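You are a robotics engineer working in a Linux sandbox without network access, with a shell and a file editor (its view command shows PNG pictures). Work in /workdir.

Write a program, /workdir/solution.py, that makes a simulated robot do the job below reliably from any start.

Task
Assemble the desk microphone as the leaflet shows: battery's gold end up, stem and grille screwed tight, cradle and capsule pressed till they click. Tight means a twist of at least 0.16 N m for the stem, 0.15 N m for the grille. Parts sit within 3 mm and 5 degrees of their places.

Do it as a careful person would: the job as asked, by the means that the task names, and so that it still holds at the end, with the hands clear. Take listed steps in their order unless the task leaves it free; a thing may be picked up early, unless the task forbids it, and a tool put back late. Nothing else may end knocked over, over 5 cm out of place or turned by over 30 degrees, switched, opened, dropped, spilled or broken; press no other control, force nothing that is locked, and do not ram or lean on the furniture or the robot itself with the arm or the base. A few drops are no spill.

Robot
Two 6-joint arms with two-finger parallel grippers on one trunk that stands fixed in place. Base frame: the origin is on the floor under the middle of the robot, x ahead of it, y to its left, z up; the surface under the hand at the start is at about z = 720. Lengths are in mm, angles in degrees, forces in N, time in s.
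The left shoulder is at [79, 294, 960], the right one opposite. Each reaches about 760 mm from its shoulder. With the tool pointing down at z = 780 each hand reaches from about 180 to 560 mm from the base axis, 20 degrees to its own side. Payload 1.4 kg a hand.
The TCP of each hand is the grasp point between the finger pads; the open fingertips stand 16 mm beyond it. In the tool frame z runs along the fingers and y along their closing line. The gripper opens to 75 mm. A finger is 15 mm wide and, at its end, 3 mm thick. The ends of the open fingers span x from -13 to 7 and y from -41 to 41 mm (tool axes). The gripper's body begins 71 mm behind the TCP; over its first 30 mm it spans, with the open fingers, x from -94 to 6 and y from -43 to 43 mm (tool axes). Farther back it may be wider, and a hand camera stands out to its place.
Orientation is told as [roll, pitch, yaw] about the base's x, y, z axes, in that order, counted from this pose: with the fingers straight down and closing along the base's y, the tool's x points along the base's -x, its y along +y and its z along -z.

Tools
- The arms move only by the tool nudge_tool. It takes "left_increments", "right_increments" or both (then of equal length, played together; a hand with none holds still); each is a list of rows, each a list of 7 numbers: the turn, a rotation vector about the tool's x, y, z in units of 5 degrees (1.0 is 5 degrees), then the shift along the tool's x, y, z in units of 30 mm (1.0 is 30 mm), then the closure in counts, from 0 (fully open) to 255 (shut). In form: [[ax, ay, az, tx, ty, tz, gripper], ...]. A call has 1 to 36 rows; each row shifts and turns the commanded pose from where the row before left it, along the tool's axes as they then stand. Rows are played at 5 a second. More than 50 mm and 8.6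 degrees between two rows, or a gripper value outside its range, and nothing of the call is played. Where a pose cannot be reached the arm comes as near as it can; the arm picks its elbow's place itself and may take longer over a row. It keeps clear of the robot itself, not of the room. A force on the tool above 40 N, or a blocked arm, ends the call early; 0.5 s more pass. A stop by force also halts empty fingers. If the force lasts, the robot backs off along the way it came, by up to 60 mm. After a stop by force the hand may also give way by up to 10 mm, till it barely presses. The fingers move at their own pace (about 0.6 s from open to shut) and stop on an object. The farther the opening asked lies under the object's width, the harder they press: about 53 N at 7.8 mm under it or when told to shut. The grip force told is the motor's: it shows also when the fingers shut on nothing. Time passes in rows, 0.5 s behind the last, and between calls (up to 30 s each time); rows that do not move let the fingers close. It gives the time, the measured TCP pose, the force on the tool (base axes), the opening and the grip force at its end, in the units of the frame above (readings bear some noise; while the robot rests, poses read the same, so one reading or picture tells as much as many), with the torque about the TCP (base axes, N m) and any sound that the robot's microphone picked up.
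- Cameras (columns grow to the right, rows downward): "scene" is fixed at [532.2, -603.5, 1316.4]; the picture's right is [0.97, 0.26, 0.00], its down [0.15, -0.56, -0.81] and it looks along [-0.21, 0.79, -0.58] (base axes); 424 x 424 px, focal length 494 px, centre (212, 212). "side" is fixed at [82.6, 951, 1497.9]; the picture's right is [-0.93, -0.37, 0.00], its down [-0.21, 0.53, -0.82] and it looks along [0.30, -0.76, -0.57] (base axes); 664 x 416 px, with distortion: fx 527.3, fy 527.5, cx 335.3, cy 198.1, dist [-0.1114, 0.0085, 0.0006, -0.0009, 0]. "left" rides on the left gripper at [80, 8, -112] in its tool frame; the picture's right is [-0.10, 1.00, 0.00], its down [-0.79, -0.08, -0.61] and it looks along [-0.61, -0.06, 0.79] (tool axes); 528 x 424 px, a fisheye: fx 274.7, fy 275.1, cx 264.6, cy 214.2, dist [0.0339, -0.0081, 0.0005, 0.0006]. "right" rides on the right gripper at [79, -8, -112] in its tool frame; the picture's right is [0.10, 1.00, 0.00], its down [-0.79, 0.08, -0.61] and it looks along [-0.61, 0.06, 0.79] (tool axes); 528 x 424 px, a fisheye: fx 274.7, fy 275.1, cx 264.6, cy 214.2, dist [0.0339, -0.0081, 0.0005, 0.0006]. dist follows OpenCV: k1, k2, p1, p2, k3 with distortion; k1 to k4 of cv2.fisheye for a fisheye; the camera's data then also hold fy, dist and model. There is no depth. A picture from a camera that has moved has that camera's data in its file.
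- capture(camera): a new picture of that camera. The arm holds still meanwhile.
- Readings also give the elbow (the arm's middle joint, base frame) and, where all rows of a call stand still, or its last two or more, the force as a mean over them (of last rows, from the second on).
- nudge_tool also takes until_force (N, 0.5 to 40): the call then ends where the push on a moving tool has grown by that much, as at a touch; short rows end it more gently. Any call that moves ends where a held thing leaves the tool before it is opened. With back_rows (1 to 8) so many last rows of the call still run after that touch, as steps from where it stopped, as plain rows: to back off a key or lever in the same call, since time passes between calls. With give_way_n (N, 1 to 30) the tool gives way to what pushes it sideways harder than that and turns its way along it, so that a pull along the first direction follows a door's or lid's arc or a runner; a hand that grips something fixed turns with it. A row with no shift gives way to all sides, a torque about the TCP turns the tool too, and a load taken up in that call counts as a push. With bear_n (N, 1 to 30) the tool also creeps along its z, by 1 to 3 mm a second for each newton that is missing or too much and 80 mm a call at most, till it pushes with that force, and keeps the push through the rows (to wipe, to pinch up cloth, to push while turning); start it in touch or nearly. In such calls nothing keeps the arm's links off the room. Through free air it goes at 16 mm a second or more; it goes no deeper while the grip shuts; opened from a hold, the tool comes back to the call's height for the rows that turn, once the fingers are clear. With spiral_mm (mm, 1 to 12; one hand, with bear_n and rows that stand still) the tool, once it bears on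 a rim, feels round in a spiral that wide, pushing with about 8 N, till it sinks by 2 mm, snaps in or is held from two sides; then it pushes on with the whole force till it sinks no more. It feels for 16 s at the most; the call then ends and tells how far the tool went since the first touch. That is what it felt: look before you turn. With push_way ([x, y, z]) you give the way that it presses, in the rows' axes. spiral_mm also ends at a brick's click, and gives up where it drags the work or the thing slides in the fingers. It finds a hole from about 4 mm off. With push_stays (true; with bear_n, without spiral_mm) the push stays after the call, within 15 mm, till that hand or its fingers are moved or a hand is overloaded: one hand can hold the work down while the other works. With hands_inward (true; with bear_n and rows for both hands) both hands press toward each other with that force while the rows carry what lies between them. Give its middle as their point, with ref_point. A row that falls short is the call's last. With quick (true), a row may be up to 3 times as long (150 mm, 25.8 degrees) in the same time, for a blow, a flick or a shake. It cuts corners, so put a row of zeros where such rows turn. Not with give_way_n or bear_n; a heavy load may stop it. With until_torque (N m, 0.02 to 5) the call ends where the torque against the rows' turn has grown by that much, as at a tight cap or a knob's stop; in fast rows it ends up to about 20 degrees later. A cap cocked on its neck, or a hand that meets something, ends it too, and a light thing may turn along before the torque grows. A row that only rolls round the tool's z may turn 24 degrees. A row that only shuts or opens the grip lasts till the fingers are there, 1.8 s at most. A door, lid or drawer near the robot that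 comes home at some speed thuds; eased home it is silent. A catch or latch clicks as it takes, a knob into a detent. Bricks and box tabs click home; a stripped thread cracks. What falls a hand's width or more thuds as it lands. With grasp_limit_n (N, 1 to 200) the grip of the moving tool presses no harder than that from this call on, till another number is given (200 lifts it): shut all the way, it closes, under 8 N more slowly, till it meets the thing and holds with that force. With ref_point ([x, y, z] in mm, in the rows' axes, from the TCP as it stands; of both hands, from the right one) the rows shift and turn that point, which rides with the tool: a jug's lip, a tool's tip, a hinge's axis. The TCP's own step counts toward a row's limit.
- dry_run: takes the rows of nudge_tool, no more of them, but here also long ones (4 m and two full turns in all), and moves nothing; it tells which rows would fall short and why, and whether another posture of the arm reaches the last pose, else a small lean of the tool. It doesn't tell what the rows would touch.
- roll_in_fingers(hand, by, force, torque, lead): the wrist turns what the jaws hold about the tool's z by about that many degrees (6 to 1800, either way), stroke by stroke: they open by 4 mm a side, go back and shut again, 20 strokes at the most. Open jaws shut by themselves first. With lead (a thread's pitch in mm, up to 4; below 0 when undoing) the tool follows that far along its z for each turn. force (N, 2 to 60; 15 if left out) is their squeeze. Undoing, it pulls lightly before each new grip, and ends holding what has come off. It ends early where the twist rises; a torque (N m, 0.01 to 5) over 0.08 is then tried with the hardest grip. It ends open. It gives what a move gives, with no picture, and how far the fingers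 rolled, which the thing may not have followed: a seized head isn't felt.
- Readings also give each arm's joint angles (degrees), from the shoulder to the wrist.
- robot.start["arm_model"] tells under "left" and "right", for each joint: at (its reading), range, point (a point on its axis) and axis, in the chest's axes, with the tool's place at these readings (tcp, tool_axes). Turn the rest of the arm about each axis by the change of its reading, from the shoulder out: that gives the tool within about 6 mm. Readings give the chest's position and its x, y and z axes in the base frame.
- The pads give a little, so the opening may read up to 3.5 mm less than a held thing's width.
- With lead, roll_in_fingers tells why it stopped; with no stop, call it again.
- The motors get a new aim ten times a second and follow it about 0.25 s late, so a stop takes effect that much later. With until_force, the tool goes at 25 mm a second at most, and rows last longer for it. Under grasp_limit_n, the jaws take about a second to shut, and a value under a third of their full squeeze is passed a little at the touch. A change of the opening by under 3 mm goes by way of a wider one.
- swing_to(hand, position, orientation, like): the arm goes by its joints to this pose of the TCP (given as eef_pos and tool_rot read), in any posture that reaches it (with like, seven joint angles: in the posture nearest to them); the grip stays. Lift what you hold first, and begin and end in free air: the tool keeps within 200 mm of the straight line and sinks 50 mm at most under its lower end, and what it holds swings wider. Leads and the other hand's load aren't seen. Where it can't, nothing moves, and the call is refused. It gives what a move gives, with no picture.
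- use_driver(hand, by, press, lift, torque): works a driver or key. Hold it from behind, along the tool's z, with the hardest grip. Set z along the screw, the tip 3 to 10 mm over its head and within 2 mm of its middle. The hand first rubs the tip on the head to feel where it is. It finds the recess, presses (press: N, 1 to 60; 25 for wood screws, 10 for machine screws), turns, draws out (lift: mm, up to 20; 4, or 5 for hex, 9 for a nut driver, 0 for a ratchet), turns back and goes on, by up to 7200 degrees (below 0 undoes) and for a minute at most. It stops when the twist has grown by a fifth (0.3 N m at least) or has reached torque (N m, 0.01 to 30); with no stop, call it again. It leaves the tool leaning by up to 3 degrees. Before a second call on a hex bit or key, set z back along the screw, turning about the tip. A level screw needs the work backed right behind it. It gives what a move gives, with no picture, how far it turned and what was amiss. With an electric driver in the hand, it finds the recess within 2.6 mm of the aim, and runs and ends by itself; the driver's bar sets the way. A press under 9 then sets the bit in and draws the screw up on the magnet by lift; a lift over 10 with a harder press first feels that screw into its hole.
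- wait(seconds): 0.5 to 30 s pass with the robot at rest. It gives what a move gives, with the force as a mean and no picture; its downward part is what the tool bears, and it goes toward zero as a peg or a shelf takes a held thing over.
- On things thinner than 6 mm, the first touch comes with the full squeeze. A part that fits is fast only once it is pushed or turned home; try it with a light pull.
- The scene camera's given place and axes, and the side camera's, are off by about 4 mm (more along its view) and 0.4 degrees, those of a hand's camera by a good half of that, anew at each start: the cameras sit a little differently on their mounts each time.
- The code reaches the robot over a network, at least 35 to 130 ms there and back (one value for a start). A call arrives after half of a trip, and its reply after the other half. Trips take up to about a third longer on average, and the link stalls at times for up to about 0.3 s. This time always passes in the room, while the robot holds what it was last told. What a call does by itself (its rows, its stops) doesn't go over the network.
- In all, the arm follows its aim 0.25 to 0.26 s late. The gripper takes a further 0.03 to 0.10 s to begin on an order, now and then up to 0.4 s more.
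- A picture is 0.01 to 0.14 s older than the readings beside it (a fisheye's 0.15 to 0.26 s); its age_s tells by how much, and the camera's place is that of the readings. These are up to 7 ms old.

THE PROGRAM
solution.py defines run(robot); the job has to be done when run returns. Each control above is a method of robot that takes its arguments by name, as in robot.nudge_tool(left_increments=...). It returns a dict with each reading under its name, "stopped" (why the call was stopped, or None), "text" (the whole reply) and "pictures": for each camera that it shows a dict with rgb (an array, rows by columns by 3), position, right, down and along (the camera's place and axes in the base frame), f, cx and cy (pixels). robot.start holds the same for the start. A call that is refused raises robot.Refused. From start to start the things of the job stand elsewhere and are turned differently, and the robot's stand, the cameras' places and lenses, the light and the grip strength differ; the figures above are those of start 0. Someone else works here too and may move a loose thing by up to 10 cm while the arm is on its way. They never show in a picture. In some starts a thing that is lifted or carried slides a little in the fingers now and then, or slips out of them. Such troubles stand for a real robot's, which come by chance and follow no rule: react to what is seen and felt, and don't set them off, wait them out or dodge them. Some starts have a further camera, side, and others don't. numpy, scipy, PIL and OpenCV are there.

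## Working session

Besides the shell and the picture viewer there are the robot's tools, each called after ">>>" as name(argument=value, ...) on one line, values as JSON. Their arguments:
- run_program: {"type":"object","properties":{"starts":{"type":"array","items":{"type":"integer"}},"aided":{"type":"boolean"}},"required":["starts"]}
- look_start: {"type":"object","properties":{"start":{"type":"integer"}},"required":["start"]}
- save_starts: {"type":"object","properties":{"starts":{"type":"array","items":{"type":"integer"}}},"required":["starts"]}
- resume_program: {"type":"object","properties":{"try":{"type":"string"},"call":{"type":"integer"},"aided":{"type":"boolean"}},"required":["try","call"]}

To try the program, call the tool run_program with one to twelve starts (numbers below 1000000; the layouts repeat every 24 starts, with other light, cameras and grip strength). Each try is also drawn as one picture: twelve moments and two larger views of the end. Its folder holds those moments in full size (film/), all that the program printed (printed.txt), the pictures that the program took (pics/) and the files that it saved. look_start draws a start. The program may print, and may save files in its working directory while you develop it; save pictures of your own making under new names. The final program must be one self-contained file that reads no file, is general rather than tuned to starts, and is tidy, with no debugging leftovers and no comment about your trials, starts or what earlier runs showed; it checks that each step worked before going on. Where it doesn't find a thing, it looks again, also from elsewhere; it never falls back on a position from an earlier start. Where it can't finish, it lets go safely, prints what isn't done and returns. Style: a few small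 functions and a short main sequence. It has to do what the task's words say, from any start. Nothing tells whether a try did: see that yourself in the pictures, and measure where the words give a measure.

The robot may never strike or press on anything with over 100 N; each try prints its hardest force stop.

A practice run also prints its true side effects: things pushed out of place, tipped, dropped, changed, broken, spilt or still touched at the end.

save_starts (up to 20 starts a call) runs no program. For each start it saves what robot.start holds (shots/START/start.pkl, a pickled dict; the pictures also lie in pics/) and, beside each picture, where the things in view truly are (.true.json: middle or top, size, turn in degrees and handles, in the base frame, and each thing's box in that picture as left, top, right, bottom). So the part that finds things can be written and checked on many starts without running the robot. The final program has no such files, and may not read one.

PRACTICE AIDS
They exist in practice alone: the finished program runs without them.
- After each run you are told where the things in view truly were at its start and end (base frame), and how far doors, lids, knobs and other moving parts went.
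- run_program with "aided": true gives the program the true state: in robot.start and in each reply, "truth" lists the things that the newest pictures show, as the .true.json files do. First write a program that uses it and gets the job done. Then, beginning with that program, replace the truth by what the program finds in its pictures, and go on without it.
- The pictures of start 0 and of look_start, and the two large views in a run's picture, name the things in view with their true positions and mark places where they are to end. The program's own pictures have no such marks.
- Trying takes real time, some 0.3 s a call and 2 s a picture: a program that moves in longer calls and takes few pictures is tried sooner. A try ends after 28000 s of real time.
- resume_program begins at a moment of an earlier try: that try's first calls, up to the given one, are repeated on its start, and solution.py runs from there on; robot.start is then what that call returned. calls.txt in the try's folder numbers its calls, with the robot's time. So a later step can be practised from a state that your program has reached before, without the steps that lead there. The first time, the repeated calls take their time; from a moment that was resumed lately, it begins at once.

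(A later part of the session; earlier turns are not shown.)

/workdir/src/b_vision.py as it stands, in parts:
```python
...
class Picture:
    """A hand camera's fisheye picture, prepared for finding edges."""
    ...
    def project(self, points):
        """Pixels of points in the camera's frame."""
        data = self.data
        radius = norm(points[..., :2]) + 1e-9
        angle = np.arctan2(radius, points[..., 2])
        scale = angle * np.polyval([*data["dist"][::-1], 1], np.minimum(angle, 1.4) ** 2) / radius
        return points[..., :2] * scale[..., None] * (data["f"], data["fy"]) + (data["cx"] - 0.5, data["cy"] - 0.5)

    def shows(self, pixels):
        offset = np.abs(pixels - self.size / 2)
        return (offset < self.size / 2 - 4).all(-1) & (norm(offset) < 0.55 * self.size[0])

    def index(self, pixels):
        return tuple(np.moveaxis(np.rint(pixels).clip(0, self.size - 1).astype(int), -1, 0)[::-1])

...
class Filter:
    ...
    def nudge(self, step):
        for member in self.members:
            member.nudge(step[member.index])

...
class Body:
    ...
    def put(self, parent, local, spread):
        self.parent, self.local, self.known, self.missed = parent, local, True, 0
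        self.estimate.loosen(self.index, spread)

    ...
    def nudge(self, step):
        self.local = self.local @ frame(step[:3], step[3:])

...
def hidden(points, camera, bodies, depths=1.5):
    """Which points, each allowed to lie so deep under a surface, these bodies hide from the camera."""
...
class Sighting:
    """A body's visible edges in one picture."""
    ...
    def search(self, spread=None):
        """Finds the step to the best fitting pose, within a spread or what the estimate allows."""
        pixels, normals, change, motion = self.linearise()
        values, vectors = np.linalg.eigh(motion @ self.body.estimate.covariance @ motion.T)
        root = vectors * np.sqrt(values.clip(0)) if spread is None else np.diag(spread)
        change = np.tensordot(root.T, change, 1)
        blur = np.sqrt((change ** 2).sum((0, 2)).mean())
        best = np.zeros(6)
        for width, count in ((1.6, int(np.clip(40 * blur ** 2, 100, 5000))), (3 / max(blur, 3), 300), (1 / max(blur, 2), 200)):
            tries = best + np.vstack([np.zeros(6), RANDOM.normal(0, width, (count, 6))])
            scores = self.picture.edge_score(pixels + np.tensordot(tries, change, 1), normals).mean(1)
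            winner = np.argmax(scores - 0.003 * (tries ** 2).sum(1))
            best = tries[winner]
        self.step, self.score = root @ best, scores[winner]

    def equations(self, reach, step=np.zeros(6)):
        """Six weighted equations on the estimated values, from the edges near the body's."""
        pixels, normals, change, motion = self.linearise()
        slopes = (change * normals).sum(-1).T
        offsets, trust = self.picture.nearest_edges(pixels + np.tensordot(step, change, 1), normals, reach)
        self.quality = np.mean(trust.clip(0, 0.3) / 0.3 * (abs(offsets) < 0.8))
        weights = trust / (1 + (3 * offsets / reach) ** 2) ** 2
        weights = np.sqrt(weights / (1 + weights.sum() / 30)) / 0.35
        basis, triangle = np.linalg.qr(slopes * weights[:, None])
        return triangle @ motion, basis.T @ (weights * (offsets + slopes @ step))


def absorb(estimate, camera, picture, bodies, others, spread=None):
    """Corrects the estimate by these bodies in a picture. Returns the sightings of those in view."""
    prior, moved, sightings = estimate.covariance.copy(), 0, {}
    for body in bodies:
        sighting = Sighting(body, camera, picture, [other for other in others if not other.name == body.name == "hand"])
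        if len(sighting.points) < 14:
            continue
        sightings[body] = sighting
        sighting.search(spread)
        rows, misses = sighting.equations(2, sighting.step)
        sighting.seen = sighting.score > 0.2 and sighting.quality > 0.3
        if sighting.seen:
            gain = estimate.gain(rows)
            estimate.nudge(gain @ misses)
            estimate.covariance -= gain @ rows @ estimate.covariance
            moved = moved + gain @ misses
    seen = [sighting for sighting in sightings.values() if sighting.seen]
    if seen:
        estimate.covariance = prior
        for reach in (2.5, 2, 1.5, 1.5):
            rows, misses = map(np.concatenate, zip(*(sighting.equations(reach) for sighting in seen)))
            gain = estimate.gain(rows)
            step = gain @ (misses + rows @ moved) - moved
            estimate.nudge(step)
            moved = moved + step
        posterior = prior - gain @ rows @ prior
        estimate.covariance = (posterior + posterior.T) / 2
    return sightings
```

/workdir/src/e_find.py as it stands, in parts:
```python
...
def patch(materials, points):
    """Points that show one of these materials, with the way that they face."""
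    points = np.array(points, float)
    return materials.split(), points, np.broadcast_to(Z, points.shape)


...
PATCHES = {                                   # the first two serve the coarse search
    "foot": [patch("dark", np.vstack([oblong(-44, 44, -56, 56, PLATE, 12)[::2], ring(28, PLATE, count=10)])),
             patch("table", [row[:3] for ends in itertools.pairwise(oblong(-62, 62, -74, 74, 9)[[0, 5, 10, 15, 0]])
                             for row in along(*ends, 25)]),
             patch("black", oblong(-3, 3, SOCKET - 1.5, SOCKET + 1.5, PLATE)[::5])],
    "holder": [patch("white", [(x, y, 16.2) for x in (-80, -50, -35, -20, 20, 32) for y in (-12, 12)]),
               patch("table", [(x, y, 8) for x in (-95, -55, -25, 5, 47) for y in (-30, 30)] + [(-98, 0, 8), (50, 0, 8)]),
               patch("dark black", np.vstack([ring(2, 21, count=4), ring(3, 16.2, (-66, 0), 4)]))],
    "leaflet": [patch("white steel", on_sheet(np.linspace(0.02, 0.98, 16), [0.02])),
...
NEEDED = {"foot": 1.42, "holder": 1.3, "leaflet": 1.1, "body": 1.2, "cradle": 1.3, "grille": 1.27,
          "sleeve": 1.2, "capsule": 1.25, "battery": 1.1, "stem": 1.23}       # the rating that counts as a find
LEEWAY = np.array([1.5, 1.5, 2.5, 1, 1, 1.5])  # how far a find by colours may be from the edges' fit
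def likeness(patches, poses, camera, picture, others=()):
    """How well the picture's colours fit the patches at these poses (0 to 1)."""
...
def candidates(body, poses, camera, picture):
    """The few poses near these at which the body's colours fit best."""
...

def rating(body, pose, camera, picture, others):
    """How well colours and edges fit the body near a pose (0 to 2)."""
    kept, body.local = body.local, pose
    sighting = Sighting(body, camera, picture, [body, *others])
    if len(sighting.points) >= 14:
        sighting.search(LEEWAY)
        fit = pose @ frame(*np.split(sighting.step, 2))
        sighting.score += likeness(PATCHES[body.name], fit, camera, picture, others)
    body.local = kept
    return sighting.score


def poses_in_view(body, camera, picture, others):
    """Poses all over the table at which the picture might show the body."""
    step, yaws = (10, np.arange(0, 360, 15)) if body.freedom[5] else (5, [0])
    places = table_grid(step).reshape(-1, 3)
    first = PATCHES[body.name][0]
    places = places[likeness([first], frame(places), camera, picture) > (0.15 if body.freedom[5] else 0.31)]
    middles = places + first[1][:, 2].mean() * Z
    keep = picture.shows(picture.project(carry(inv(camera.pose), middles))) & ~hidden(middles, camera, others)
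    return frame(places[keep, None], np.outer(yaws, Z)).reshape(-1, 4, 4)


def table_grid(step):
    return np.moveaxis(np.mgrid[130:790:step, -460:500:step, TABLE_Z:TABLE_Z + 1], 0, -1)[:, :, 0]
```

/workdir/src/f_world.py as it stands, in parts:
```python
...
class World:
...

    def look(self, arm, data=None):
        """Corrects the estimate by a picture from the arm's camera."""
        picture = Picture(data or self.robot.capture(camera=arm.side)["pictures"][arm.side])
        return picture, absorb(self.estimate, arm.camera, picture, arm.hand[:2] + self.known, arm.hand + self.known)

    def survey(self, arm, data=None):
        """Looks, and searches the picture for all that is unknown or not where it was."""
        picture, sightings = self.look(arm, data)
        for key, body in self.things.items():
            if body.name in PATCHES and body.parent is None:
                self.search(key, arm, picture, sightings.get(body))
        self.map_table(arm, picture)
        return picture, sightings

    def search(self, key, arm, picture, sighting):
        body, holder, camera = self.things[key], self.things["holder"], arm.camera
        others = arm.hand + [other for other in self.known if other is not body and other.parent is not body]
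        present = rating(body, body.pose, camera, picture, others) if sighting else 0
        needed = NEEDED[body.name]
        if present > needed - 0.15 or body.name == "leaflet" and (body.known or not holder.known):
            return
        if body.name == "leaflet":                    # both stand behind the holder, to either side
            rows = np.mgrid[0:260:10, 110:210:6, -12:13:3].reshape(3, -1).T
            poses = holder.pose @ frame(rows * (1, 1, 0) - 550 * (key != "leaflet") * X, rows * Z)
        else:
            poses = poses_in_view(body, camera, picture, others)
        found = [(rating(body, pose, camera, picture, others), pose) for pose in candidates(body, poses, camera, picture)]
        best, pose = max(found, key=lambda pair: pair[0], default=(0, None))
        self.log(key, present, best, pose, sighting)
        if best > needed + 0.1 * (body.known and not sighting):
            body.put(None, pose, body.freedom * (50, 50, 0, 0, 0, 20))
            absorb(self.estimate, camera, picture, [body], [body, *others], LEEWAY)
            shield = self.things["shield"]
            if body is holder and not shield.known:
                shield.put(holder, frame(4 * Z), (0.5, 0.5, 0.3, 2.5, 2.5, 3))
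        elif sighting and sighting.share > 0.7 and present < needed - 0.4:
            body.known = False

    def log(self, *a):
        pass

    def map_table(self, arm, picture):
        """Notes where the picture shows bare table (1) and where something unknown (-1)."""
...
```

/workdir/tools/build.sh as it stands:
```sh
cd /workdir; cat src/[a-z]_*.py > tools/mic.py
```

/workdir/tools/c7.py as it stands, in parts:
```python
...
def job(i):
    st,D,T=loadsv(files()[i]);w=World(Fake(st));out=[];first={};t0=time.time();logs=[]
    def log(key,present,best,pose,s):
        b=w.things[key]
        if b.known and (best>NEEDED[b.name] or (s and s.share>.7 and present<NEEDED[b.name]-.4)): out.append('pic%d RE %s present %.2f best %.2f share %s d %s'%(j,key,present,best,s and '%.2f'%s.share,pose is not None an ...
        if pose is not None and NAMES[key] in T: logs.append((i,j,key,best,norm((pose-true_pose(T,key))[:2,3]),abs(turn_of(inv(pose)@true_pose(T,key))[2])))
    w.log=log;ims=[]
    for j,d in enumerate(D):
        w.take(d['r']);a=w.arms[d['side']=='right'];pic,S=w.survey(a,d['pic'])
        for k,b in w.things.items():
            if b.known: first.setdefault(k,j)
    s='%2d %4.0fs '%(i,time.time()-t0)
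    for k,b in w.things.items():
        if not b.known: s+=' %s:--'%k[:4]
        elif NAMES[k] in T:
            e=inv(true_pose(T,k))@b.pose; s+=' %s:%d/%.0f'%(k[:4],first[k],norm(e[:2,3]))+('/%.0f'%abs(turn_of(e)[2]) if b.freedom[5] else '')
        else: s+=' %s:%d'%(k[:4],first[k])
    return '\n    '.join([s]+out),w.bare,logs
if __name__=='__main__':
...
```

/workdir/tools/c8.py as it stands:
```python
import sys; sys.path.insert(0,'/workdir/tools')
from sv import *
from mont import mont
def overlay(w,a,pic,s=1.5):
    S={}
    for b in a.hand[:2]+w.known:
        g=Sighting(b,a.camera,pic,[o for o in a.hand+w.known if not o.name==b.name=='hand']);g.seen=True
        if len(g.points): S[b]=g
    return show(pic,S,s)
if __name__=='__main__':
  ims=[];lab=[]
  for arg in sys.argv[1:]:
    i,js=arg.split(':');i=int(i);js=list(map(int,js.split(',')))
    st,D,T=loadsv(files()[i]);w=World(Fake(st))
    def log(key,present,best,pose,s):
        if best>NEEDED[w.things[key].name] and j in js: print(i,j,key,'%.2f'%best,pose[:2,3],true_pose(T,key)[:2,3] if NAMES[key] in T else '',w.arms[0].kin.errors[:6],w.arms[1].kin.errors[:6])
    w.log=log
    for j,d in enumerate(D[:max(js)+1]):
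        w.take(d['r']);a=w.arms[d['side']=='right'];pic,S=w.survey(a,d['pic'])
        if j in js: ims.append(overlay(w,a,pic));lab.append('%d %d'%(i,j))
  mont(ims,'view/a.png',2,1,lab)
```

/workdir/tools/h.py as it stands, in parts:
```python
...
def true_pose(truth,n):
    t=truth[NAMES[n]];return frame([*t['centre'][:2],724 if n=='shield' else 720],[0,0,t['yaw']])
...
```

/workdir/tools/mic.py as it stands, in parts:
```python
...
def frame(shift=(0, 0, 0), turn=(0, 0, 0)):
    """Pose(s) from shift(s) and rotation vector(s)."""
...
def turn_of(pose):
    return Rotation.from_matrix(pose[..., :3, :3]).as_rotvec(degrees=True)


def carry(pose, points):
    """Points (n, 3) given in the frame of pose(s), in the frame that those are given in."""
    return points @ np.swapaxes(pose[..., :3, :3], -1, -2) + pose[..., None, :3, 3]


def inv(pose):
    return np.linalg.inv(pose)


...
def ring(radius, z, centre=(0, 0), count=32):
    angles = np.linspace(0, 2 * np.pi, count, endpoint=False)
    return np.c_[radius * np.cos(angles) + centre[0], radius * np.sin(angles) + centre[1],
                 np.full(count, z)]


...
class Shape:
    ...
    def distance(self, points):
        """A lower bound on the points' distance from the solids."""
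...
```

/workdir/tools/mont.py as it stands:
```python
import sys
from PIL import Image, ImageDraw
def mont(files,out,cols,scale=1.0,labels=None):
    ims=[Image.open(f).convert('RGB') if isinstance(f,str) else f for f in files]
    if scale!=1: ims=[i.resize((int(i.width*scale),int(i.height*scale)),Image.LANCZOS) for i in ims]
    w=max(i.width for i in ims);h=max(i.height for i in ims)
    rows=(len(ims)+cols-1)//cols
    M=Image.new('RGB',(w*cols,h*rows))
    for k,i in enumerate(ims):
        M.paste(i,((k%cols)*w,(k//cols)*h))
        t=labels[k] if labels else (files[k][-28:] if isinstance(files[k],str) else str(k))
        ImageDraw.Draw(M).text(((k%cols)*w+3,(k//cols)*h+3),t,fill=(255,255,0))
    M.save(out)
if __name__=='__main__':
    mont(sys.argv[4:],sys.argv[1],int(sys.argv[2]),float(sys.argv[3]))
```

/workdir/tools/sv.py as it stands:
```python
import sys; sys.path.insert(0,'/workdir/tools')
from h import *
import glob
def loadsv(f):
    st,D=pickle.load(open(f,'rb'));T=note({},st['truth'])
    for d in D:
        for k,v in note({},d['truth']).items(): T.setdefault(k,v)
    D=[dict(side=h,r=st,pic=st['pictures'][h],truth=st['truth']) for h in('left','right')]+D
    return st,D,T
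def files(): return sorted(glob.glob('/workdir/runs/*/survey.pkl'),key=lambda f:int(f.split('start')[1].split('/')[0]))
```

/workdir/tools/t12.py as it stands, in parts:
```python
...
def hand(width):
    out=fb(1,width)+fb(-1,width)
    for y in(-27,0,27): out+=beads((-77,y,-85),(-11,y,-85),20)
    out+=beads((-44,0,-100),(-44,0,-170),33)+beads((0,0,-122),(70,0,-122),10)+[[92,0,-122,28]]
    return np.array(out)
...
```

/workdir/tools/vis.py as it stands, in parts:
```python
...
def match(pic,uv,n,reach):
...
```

View /workdir/view/a.png

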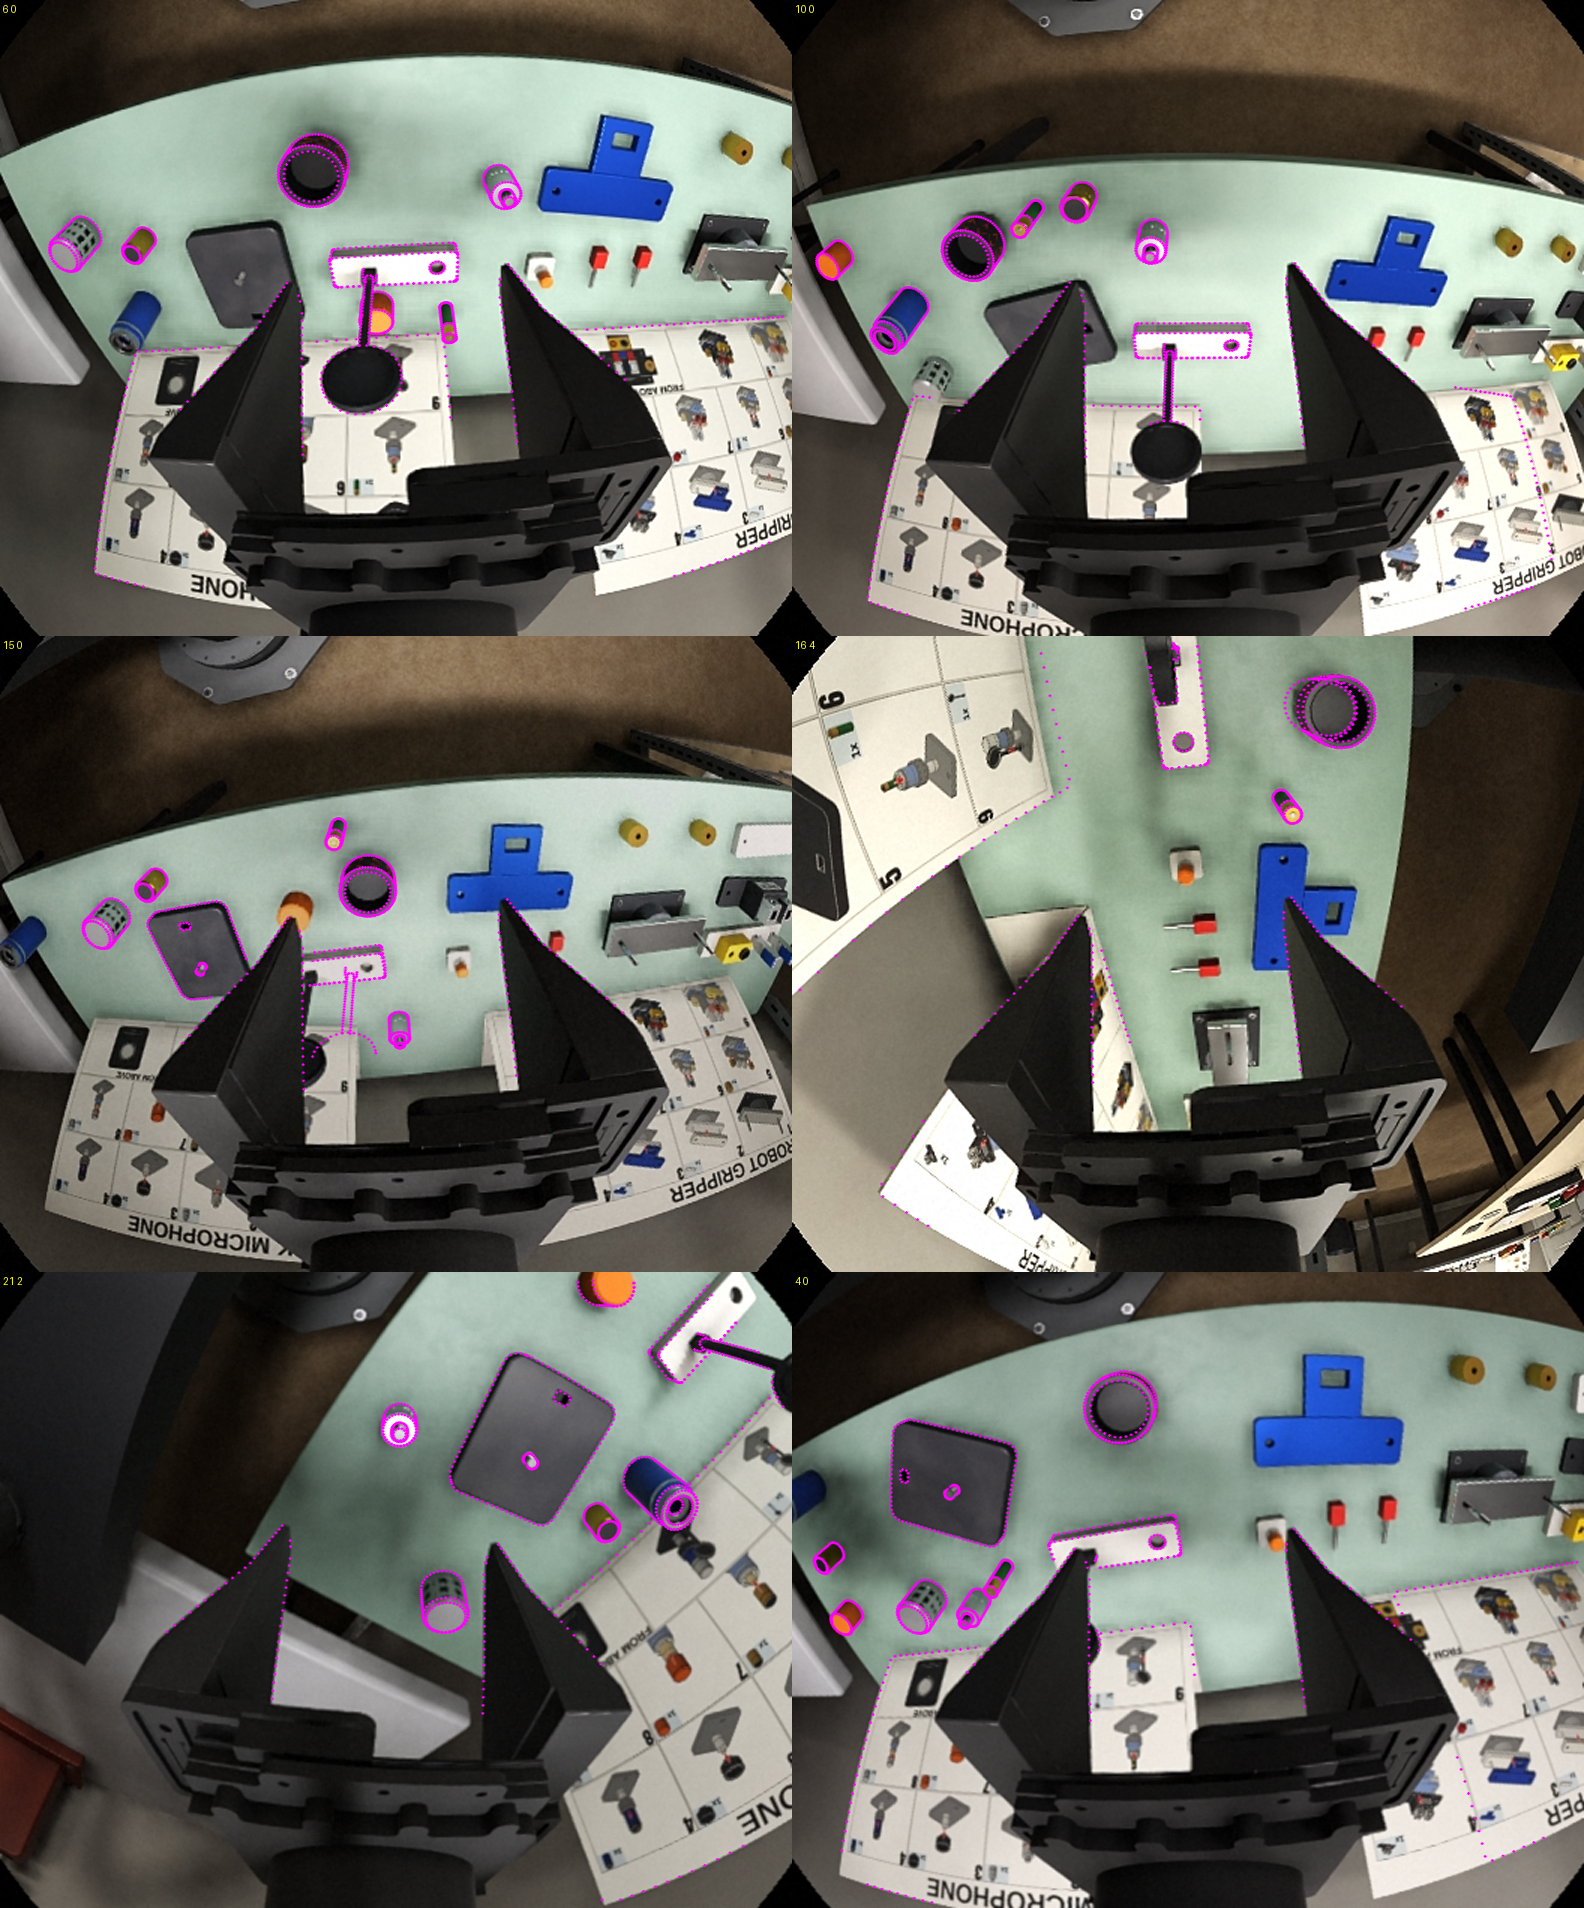

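```bash
cd /workdir; python3 - <<'E'
s=open('src/b_vision.py').read()
s=s.replace("        self.step, self.score = root @ best, scores[winner]\n","        self.step, self.score, self.blur = root @ best, scores[winner], blur\n")
a=s.index("def absorb(");b=s.index("    seen = [sighting for")
s=s[:a]+'''    def match(self, spread):
        """Searches for the body; the wider the search, the better it has to fit."""
        self.search(spread)
        rows, misses = self.equations(2, self.step)
        self.seen = self.score > np.interp(self.blur, (2, 8), (0.2, 0.45)) and self.quality > 0.3
        if self.seen and self.blur > 5 and self.body.name in PATCHES and self.body.parent is None:
            fit = self.body.pose @ frame(*np.split(self.step, 2))
            self.seen = likeness(PATCHES[self.body.name], fit, self.camera, self.picture) > 0.55
        return rows, misses


def absorb(estimate, camera, picture, bodies, others, spread=None):
    """Corrects the estimate by these bodies in a picture. Returns the sightings of those in view."""
    prior, moved, sightings = estimate.covariance.copy(), 0, {}
    for body in bodies * 2:
        if body in sightings and (sightings[body].seen or sightings[body].blur < 3):
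            continue
        sighting = Sighting(body, camera, picture, [other for other in others if not other.name == body.name == "hand"])
        if len(sighting.points) < 14:
            continue
        sightings[body] = sighting
        rows, misses = sighting.match(spread)
        if sighting.seen:
            gain = estimate.gain(rows)
            estimate.nudge(gain @ misses)
            estimate.covariance -= gain @ rows @ estimate.covariance
            moved = moved + gain @ misses
'''+s[b:]
s=s.replace("slopes @ step))\n\n\n    def match","slopes @ step))\n\n    def match")
open('src/b_vision.py','w').write(s)
s=open('src/e_find.py').read()
s=s.replace('''ring(3, 16.2, (-66, 0), 4)]))],''','''ring(3, 16.2, (-66, 0), 4)])),
               patch("dark black", carry(frame((0, 0, 150), (90, 0, 0)), ring(12, 0, count=8)))],''')
a=s.index("def rating(");b=s.index("def poses_in_view")
s=s[:a]+'''def rating(body, pose, camera, picture, others):
    """How well colours and edges fit the body near a pose (0 to 2), and what share of it is in view."""
    kept, (body.parent, body.local) = (body.parent, body.local), (None, pose)
    sighting = Sighting(body, camera, picture, [body, *others])
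    if len(sighting.points) >= 14:
        sighting.search(LEEWAY)
        fit = pose @ frame(*np.split(sighting.step, 2))
        sighting.score += likeness(PATCHES[body.name], fit, camera, picture, others)
    body.parent, body.local = kept
    return sighting.score, sighting.share


'''+s[b:]
s=s.replace('''    keep = picture.shows(picture.project(carry(inv(camera.pose), middles))) & ~hidden(middles, camera, others)
''','''    keep = picture.shows(picture.project(carry(inv(camera.pose), middles))) & ~hidden(middles, camera, others)
    for other in others:
        keep &= other.shape.distance(carry(inv(other.pose), places + 15 * Z)) > 4
''')
open('src/e_find.py','w').write(s)
s=open('src/f_world.py').read()
a=s.index("    def look(");b=s.index("    def log(")
s=s[:a]+'''    def look(self, arm, data=None):
        """Corrects the estimate by a picture from the arm's camera; paper is too soft for that."""
        picture = Picture(data or self.robot.capture(camera=arm.side)["pictures"][arm.side])
        rigid = [body for body in self.known if body.name != "leaflet"]
        return picture, absorb(self.estimate, arm.camera, picture, arm.hand[:2] + rigid, arm.hand + self.known)

    def survey(self, arm, data=None):
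        """Looks, and searches the picture for all that is unknown or not where it was."""
        picture, sightings = self.look(arm, data)
        for key, body in self.things.items():
            if body.name == "leaflet":
                self.search_leaflet(body, -550 * (key != "leaflet"), arm, picture)
            elif body.parent is None and body.name in PATCHES:
                self.search(body, arm, picture)
        self.map_table(arm, picture)
        return picture, sightings

    def search(self, body, arm, picture):
        others = arm.hand + [other for other in self.known if body not in (other, other.parent)]
        view, needed = (arm.camera, picture, others), NEEDED[body.name]
        present, share = rating(body, body.pose, *view) if body.known else (0, 1)
        if present > needed - 0.15:
            return
        best, pose = best_fit(body, poses_in_view(body, *view), *view)
        self.log(body, present, best, pose, share)
        if best > needed + 0.1 * (share < 0.5):
            body.put(None, pose, body.freedom * (50, 50, 0, 0, 0, 20))
            absorb(self.estimate, arm.camera, picture, [body], [body, *others], LEEWAY)
            if body.name == "holder" and not self.things["shield"].known:
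                self.things["shield"].put(body, frame(4 * Z), (0.5, 0.5, 0.3, 2.5, 2.5, 3))
        elif share > 0.7 and present < needed - 0.45:
            body.known = False

    def search_leaflet(self, body, aside, arm, picture):
        """The leaflets stand side by side behind the holder."""
        holder = self.things["holder"]
        if holder.known:
            view = arm.camera, picture, arm.hand + [other for other in self.known if other is not body]
            places = np.mgrid[aside:aside + 260:10, 110:210:6, -12:13:3].reshape(3, -1).T
            best, pose = best_fit(body, holder.pose @ frame(places * (1, 1, 0), places * Z), *view)
            present = rating(body, body.pose, *view)[0] if body.known else 0
            self.log(body, present, best, pose, 1)
            if best > max(NEEDED["leaflet"], present + 0.1):
                body.put(holder, inv(holder.pose) @ pose, np.zeros(6))

'''+s[b:]
open('src/f_world.py','w').write(s)
s=open('src/e_find.py').read()
s=s.replace('''def poses_in_view(''','''def best_fit(body, poses, camera, picture, others):
    """The best rating of the body near any of these poses, and that pose."""
    found = [(rating(body, pose, camera, picture, others)[0], pose) for pose in candidates(body, poses, camera, picture)]
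    return max(found, key=lambda pair: pair[0], default=(0, None))


def poses_in_view(''')
open('src/e_find.py','w').write(s)
s=open('tools/c7.py').read()
a=s.index("    def log(");b=s.index("    w.log=log")
s=s[:a]+'''    def log(b,present,best,pose,s):
        key=next(k for k,v in w.things.items() if v is b)
        if b.name=='leaflet':
            if best>max(NEEDED[b.name],present+.1) and NAMES[key] in T and 0: out.append('pic%d %s %.2f -> %.2f %s'%(j,key,present,best,(inv(true_pose(T,key))@true_pose(T,'holder')@inv(w.things['holder'].pose)@pose)[:2,3]))
        elif b.known and (best>NEEDED[b.name] or (s>.7 and present<NEEDED[b.name]-.45)): out.append('pic%d RE %s present %.2f best %.2f share %s d %s'%(j,key,present,best,'%.2f'%s,pose is not None and (pose-b.pose)[:2,3]))
'''+s[b:]
s=s.replace("e=inv(true_pose(T,k))@b.pose;","e=inv(true_pose(T,k))@b.pose\n            if b.name=='leaflet': e=inv(true_pose(T,k))@true_pose(T,'holder')@b.local\n           ")
s=s.replace("+('/%.0f'%abs","+('[%.0f]'%e[1,3] if b.name=='leaflet' else '')+('/%.0f'%abs")
open('tools/c7.py','w').write(s)
E
sh tools/build.sh; time OMP_NUM_THREADS=1 OPENBLAS_NUM_THREADS=1 python3 tools/c7.py
```

```text
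 0   12s  foot:0/7/0 hold:0/7/0 leaf:0/7[0]/1 body:1/8 crad:0/6 gril:2/9 slee:0/9 caps:0/7 batt:0/7 stem:0/9 shie:0/7 next:0/4[-0]/1
 1   12s  foot:0/12/0 hold:0/10/0 leaf:0/40[1]/3 body:1/11 crad:0/10 gril:4/14 slee:4/14 caps:1/13 batt:0/12 stem:0/10 shie:0/10 next:0/4[3]/1
 2   10s  foot:0/4/2 hold:2/8/1 leaf:2/0[0]/2 body:0/1 crad:0/8 gril:5/2 slee:0/4 caps:0/7 batt:0/8 stem:-- shie:2/7 next:4
 3    9s  foot:0/6/0 hold:0/4/0 leaf:0/3[-3]/0 body:0/5 crad:1/4 gril:1/7 slee:0/4 caps:0/6 batt:0/6 stem:0/5 shie:0/4 next:0/9[4]/3
 4   10s  foot:0/4/1 hold:0/51/179 leaf:2/143[-61]/3 body:0/2 crad:0/8 gril:0/3 slee:0/1 caps:0/1 batt:0/5 stem:0/4 shie:0/51 next:--
 5   10s  foot:0/4/0 hold:0/5/0 leaf:0/2[1]/2 body:1/3 crad:1/5 gril:0/3 slee:0/3 caps:0/6 batt:0/4 stem:0/6 shie:0/5 next:0/5[-2]/1
 6   10s  foot:1/17/0 hold:0/9/0 leaf:0/14[9]/1 body:1/10 crad:0/8 gril:0/10 slee:0/8 caps:0/8 batt:0/14 stem:0/8 shie:0/9 next:0
    pic3 RE battery present 0.64 best 1.52 share 0.77 d [-4.8  9.1]
 7   10s  foot:1/13/1 hold:3/15/1 leaf:3/5[5]/1 body:0/13 crad:0/15 gril:2/13 slee:0/13 caps:1/14 batt:1/14 stem:0/14 shie:3/15 next:4/3[-1]/0
 8   15s  foot:4/16/0 hold:0/17/0 leaf:0/40[-1]/1 body:0/15 crad:0/17 gril:2/14 slee:2/13 caps:4/15 batt:0/16 stem:4/17 shie:0/17 next:0/3[0]/1
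 9   12s  foot:0/15/1 hold:0/13/1 leaf:0/1[-1]/0 body:0/16 crad:0/12 gril:0/14 slee:0/13 caps:1/17 batt:0/13 stem:3/12 shie:0/13 next:0/4[-2]/0
10   10s  foot:2/6/1 hold:4/6/1 leaf:4/3[-3]/1 body:0/6 crad:0/5 gril:1/6 slee:0/6 caps:0/5 batt:0/4 stem:0/5 shie:4/6 next:4
11   11s  foot:2/2/0 hold:4/1/0 leaf:4/11[5]/2 body:0/5 crad:0/3 gril:0/5 slee:0/6 caps:2/4 batt:0/1 stem:0/2 shie:4/1 next:4/4[-1]/2
12   15s  foot:1/4/0 hold:4/3/0 leaf:4/8[-3]/0 body:1/5 crad:4/4 gril:2/4 slee:0/3 caps:0/5 batt:0/3 stem:0/3 shie:4/3 next:--
13   13s  foot:0/9/0 hold:1/7/1 leaf:2/2[0]/2 body:1/10 crad:3/7 gril:1/10 slee:1/10 caps:0/8 batt:0/7 stem:1/8 shie:1/7 next:1/4[-4]/2
14   12s  foot:0/12/1 hold:0/11/0 leaf:0/4[2]/2 body:0/14 crad:1/11 gril:1/12 slee:0/14 caps:1/12 batt:0/14 stem:0/14 shie:0/11 next:0/8[4]/2
15   10s  foot:0/1/0 hold:4/1/0 leaf:4/8[-1]/1 body:1/2 crad:0/2 gril:0/2 slee:1/1 caps:0/2 batt:0/3 stem:0/1 shie:4/1 next:4
16   11s  foot:0/2/2 hold:2/8/1 leaf:2/3[1]/2 body:1/5 crad:0/8 gril:-- slee:0/7 caps:2/7 batt:0/10 stem:0/6 shie:2/8 next:3/5[-3]/3
17   11s  foot:2/6/0 hold:3/5/0 leaf:3/7[6]/1 body:0/7 crad:0/4 gril:0/8 slee:0/6 caps:0/8 batt:1/6 stem:0/4 shie:3/5 next:4
18   12s  foot:0/2/0 hold:4/3/0 leaf:4/1[1]/1 body:2/6 crad:0/3 gril:1/6 slee:0/6 caps:1/7 batt:0/3 stem:0/3 shie:4/3 next:4/4[1]/1
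19    9s  foot:0/10/0 hold:0/8/0 leaf:0/5[2]/0 body:0/10 crad:0/6 gril:1/11 slee:0/11 caps:0/9 batt:0/8 stem:0/8 shie:0/8 next:0/93[-60]/10
20   13s  foot:0/7/1 hold:4/8/1 leaf:4/13[5]/3 body:0/4 crad:0/11 gril:2/4 slee:0/5 caps:0/4 batt:0/10 stem:0/10 shie:4/8 next:5/85[20]/12
    pic1 RE stem present 0.74 best 0.78 share 0.93 d [56.  73.2]
21   10s  foot:0/1/0 hold:0/3/0 leaf:0/5[-2]/0 body:0/2 crad:0/3 gril:2/0 slee:0/3 caps:1/1 batt:0/3 stem:0/2 shie:0/3 next:0/9[0]/2
22   12s  foot:2/17/2 hold:4/15/1 leaf:4/5[-3]/1 body:0/18 crad:0/11 gril:0/22 slee:0/23 caps:0/13 batt:0/17 stem:0/14 shie:4/15 next:4/35[7]/5
23   11s  foot:0/11/0 hold:0/13/1 leaf:0/4[1]/1 body:0/12 crad:0/14 gril:0/9 slee:0/10 caps:0/12 batt:0/10 stem:0/10 shie:0/13 next:0/7[-5]/4
real	2m16.202s
user	4m19.777s
sys	0m7.484s
```

View /workdir/view/a.png

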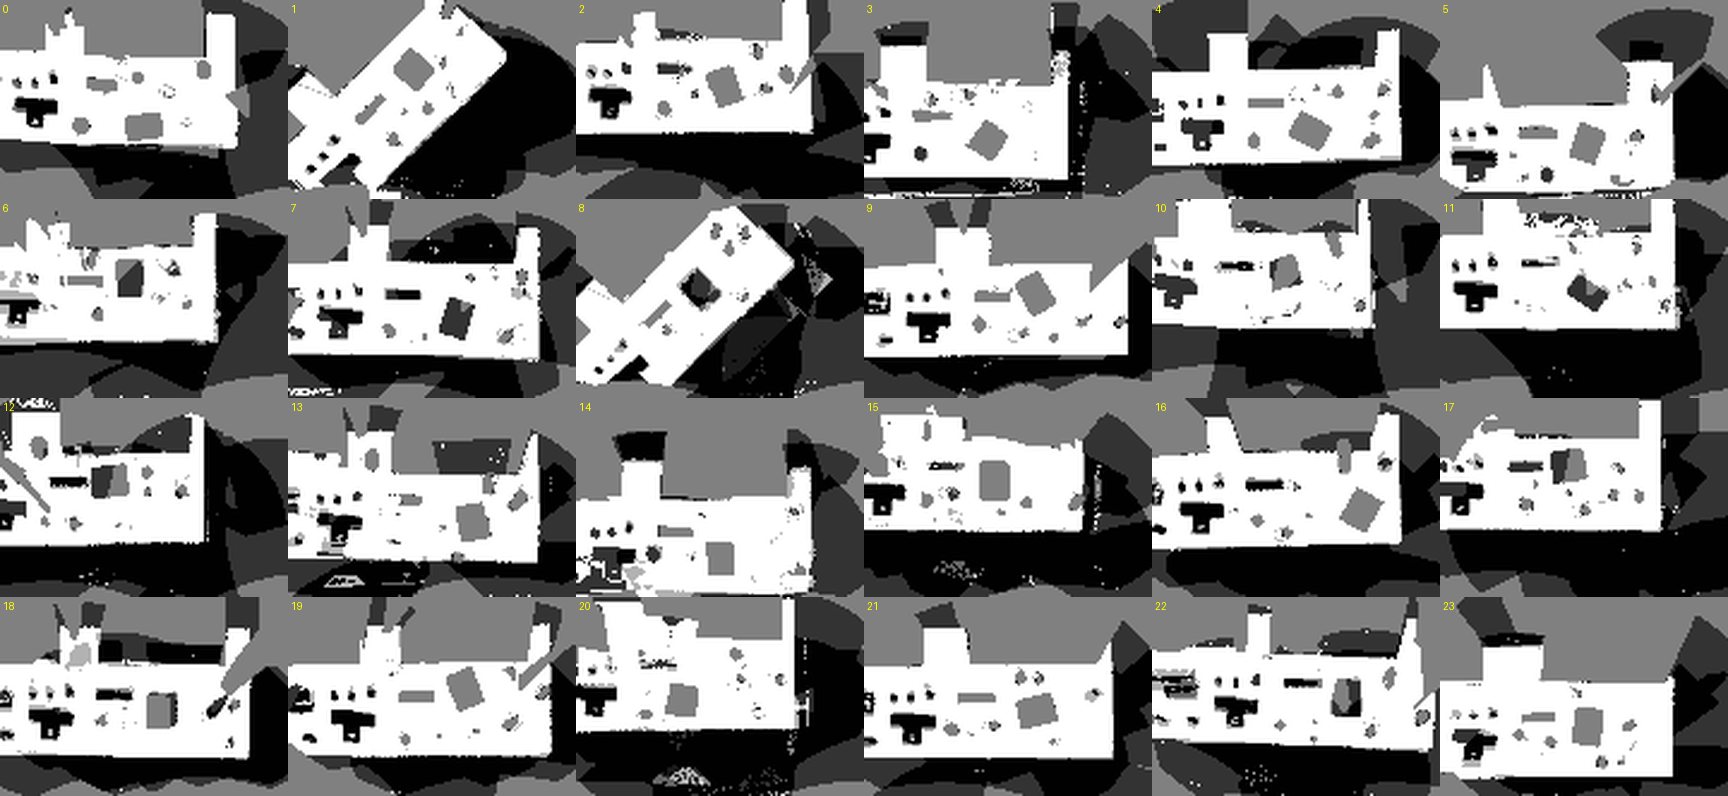

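```bash
cd /workdir; python3 - <<'E'
s=open('src/e_find.py').read()
s=s.replace('''ring(3, 16.2, (-66, 0), 4)])),
               patch("dark black", carry(frame((0, 0, 150), (90, 0, 0)), ring(12, 0, count=8)))],''','''ring(3, 16.2, (-66, 0), 4)]))],''')
s=s.replace('''    step, yaws = (10, np.arange(0, 360, 15)) if body.freedom[5] else (5, [0])
    places = table_grid(step).reshape(-1, 3)
''','''    yaws = {"foot": range(0, 360, 15), "holder": range(-165, 0, 15)}.get(body.name, [0])
    places = table_grid(10 if body.freedom[5] else 5).reshape(-1, 3)
''')
open('src/e_find.py','w').write(s)
s=open('tools/c8.py').read()
a=s.index("    def log(");b=s.index("    w.log=log")
s=s[:a]+'''    def log(b,present,best,pose,s):
        if b.name=='leaflet' and pose is not None: print(i,j,'%.2f %.2f'%(present,best),(inv(w.things['holder'].pose)@pose)[:2,3],turn_of(inv(w.things['holder'].pose)@pose)[2].round())
'''+s[b:]
open('tools/c8.py','w').write(s)
E
sh tools/build.sh; python3 tools/c8.py 1:0,4 19:0,4 20:4,5
```

```text
1 0 0.00 1.39 [133.  171.2] -2.0
1 0 0.00 1.59 [-421.9  170.6] 1.0
1 1 1.45 1.45 [132.4 166.8] -1.0
1 1 0.00 0.00 [-346.8  106.5] -14.0
1 2 0.00 1.06 [ 20.9 108.3] -8.0
1 2 1.43 1.42 [-401.9  173.7] -1.0
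1 3 1.37 1.30 [138.8 145. ] -8.0
1 3 1.50 1.47 [-421.1  176.6] 0.0
1 4 1.60 1.56 [131.  174.3] -1.0
1 4 1.54 1.53 [-409.2  171.1] -1.0
19 0 0.00 1.56 [134.  170.1] 1.0
19 0 0.00 1.11 [-440.2  163.9] -5.0
19 1 1.32 1.07 [110.9 175.9] -8.0
19 1 0.93 1.19 [-445.9  173. ] -5.0
19 2 1.11 1.08 [103.8 166.2] 4.0
19 2 0.85 1.16 [-402.4  167. ] 1.0
19 3 1.26 1.24 [128.9 167.2] 1.0
19 3 1.04 1.47 [-423.   169.2] 1.0
19 4 1.50 1.56 [121.4 176.2] 3.0
19 4 1.65 1.59 [-414.8  168.9] 1.0
20 0 0.00 1.50 [163.6 158.3] -4.0
20 0 0.00 1.39 [-411.4  167.9] 1.0
20 1 1.26 0.96 [ 63.9 164.4] -17.0
20 1 0.00 0.78 [-396.2  193.4] 9.0
20 2 0.00 0.62 [193.6 163.9] 2.0
20 2 1.50 1.43 [-459.1  165.2] -4.0
20 3 0.00 1.00 [ -4.6 155.5] 5.0
20 3 1.53 1.46 [-413.8  171.7] -2.0
20 4 1.57 1.59 [159.4 163.9] -2.0
20 4 0.00 0.80 [-346.1  107.5] -12.0
20 5 1.56 1.57 [175.9 165.4] -3.0
20 5 1.54 1.14 [-524.5  175.8] -6.0
```

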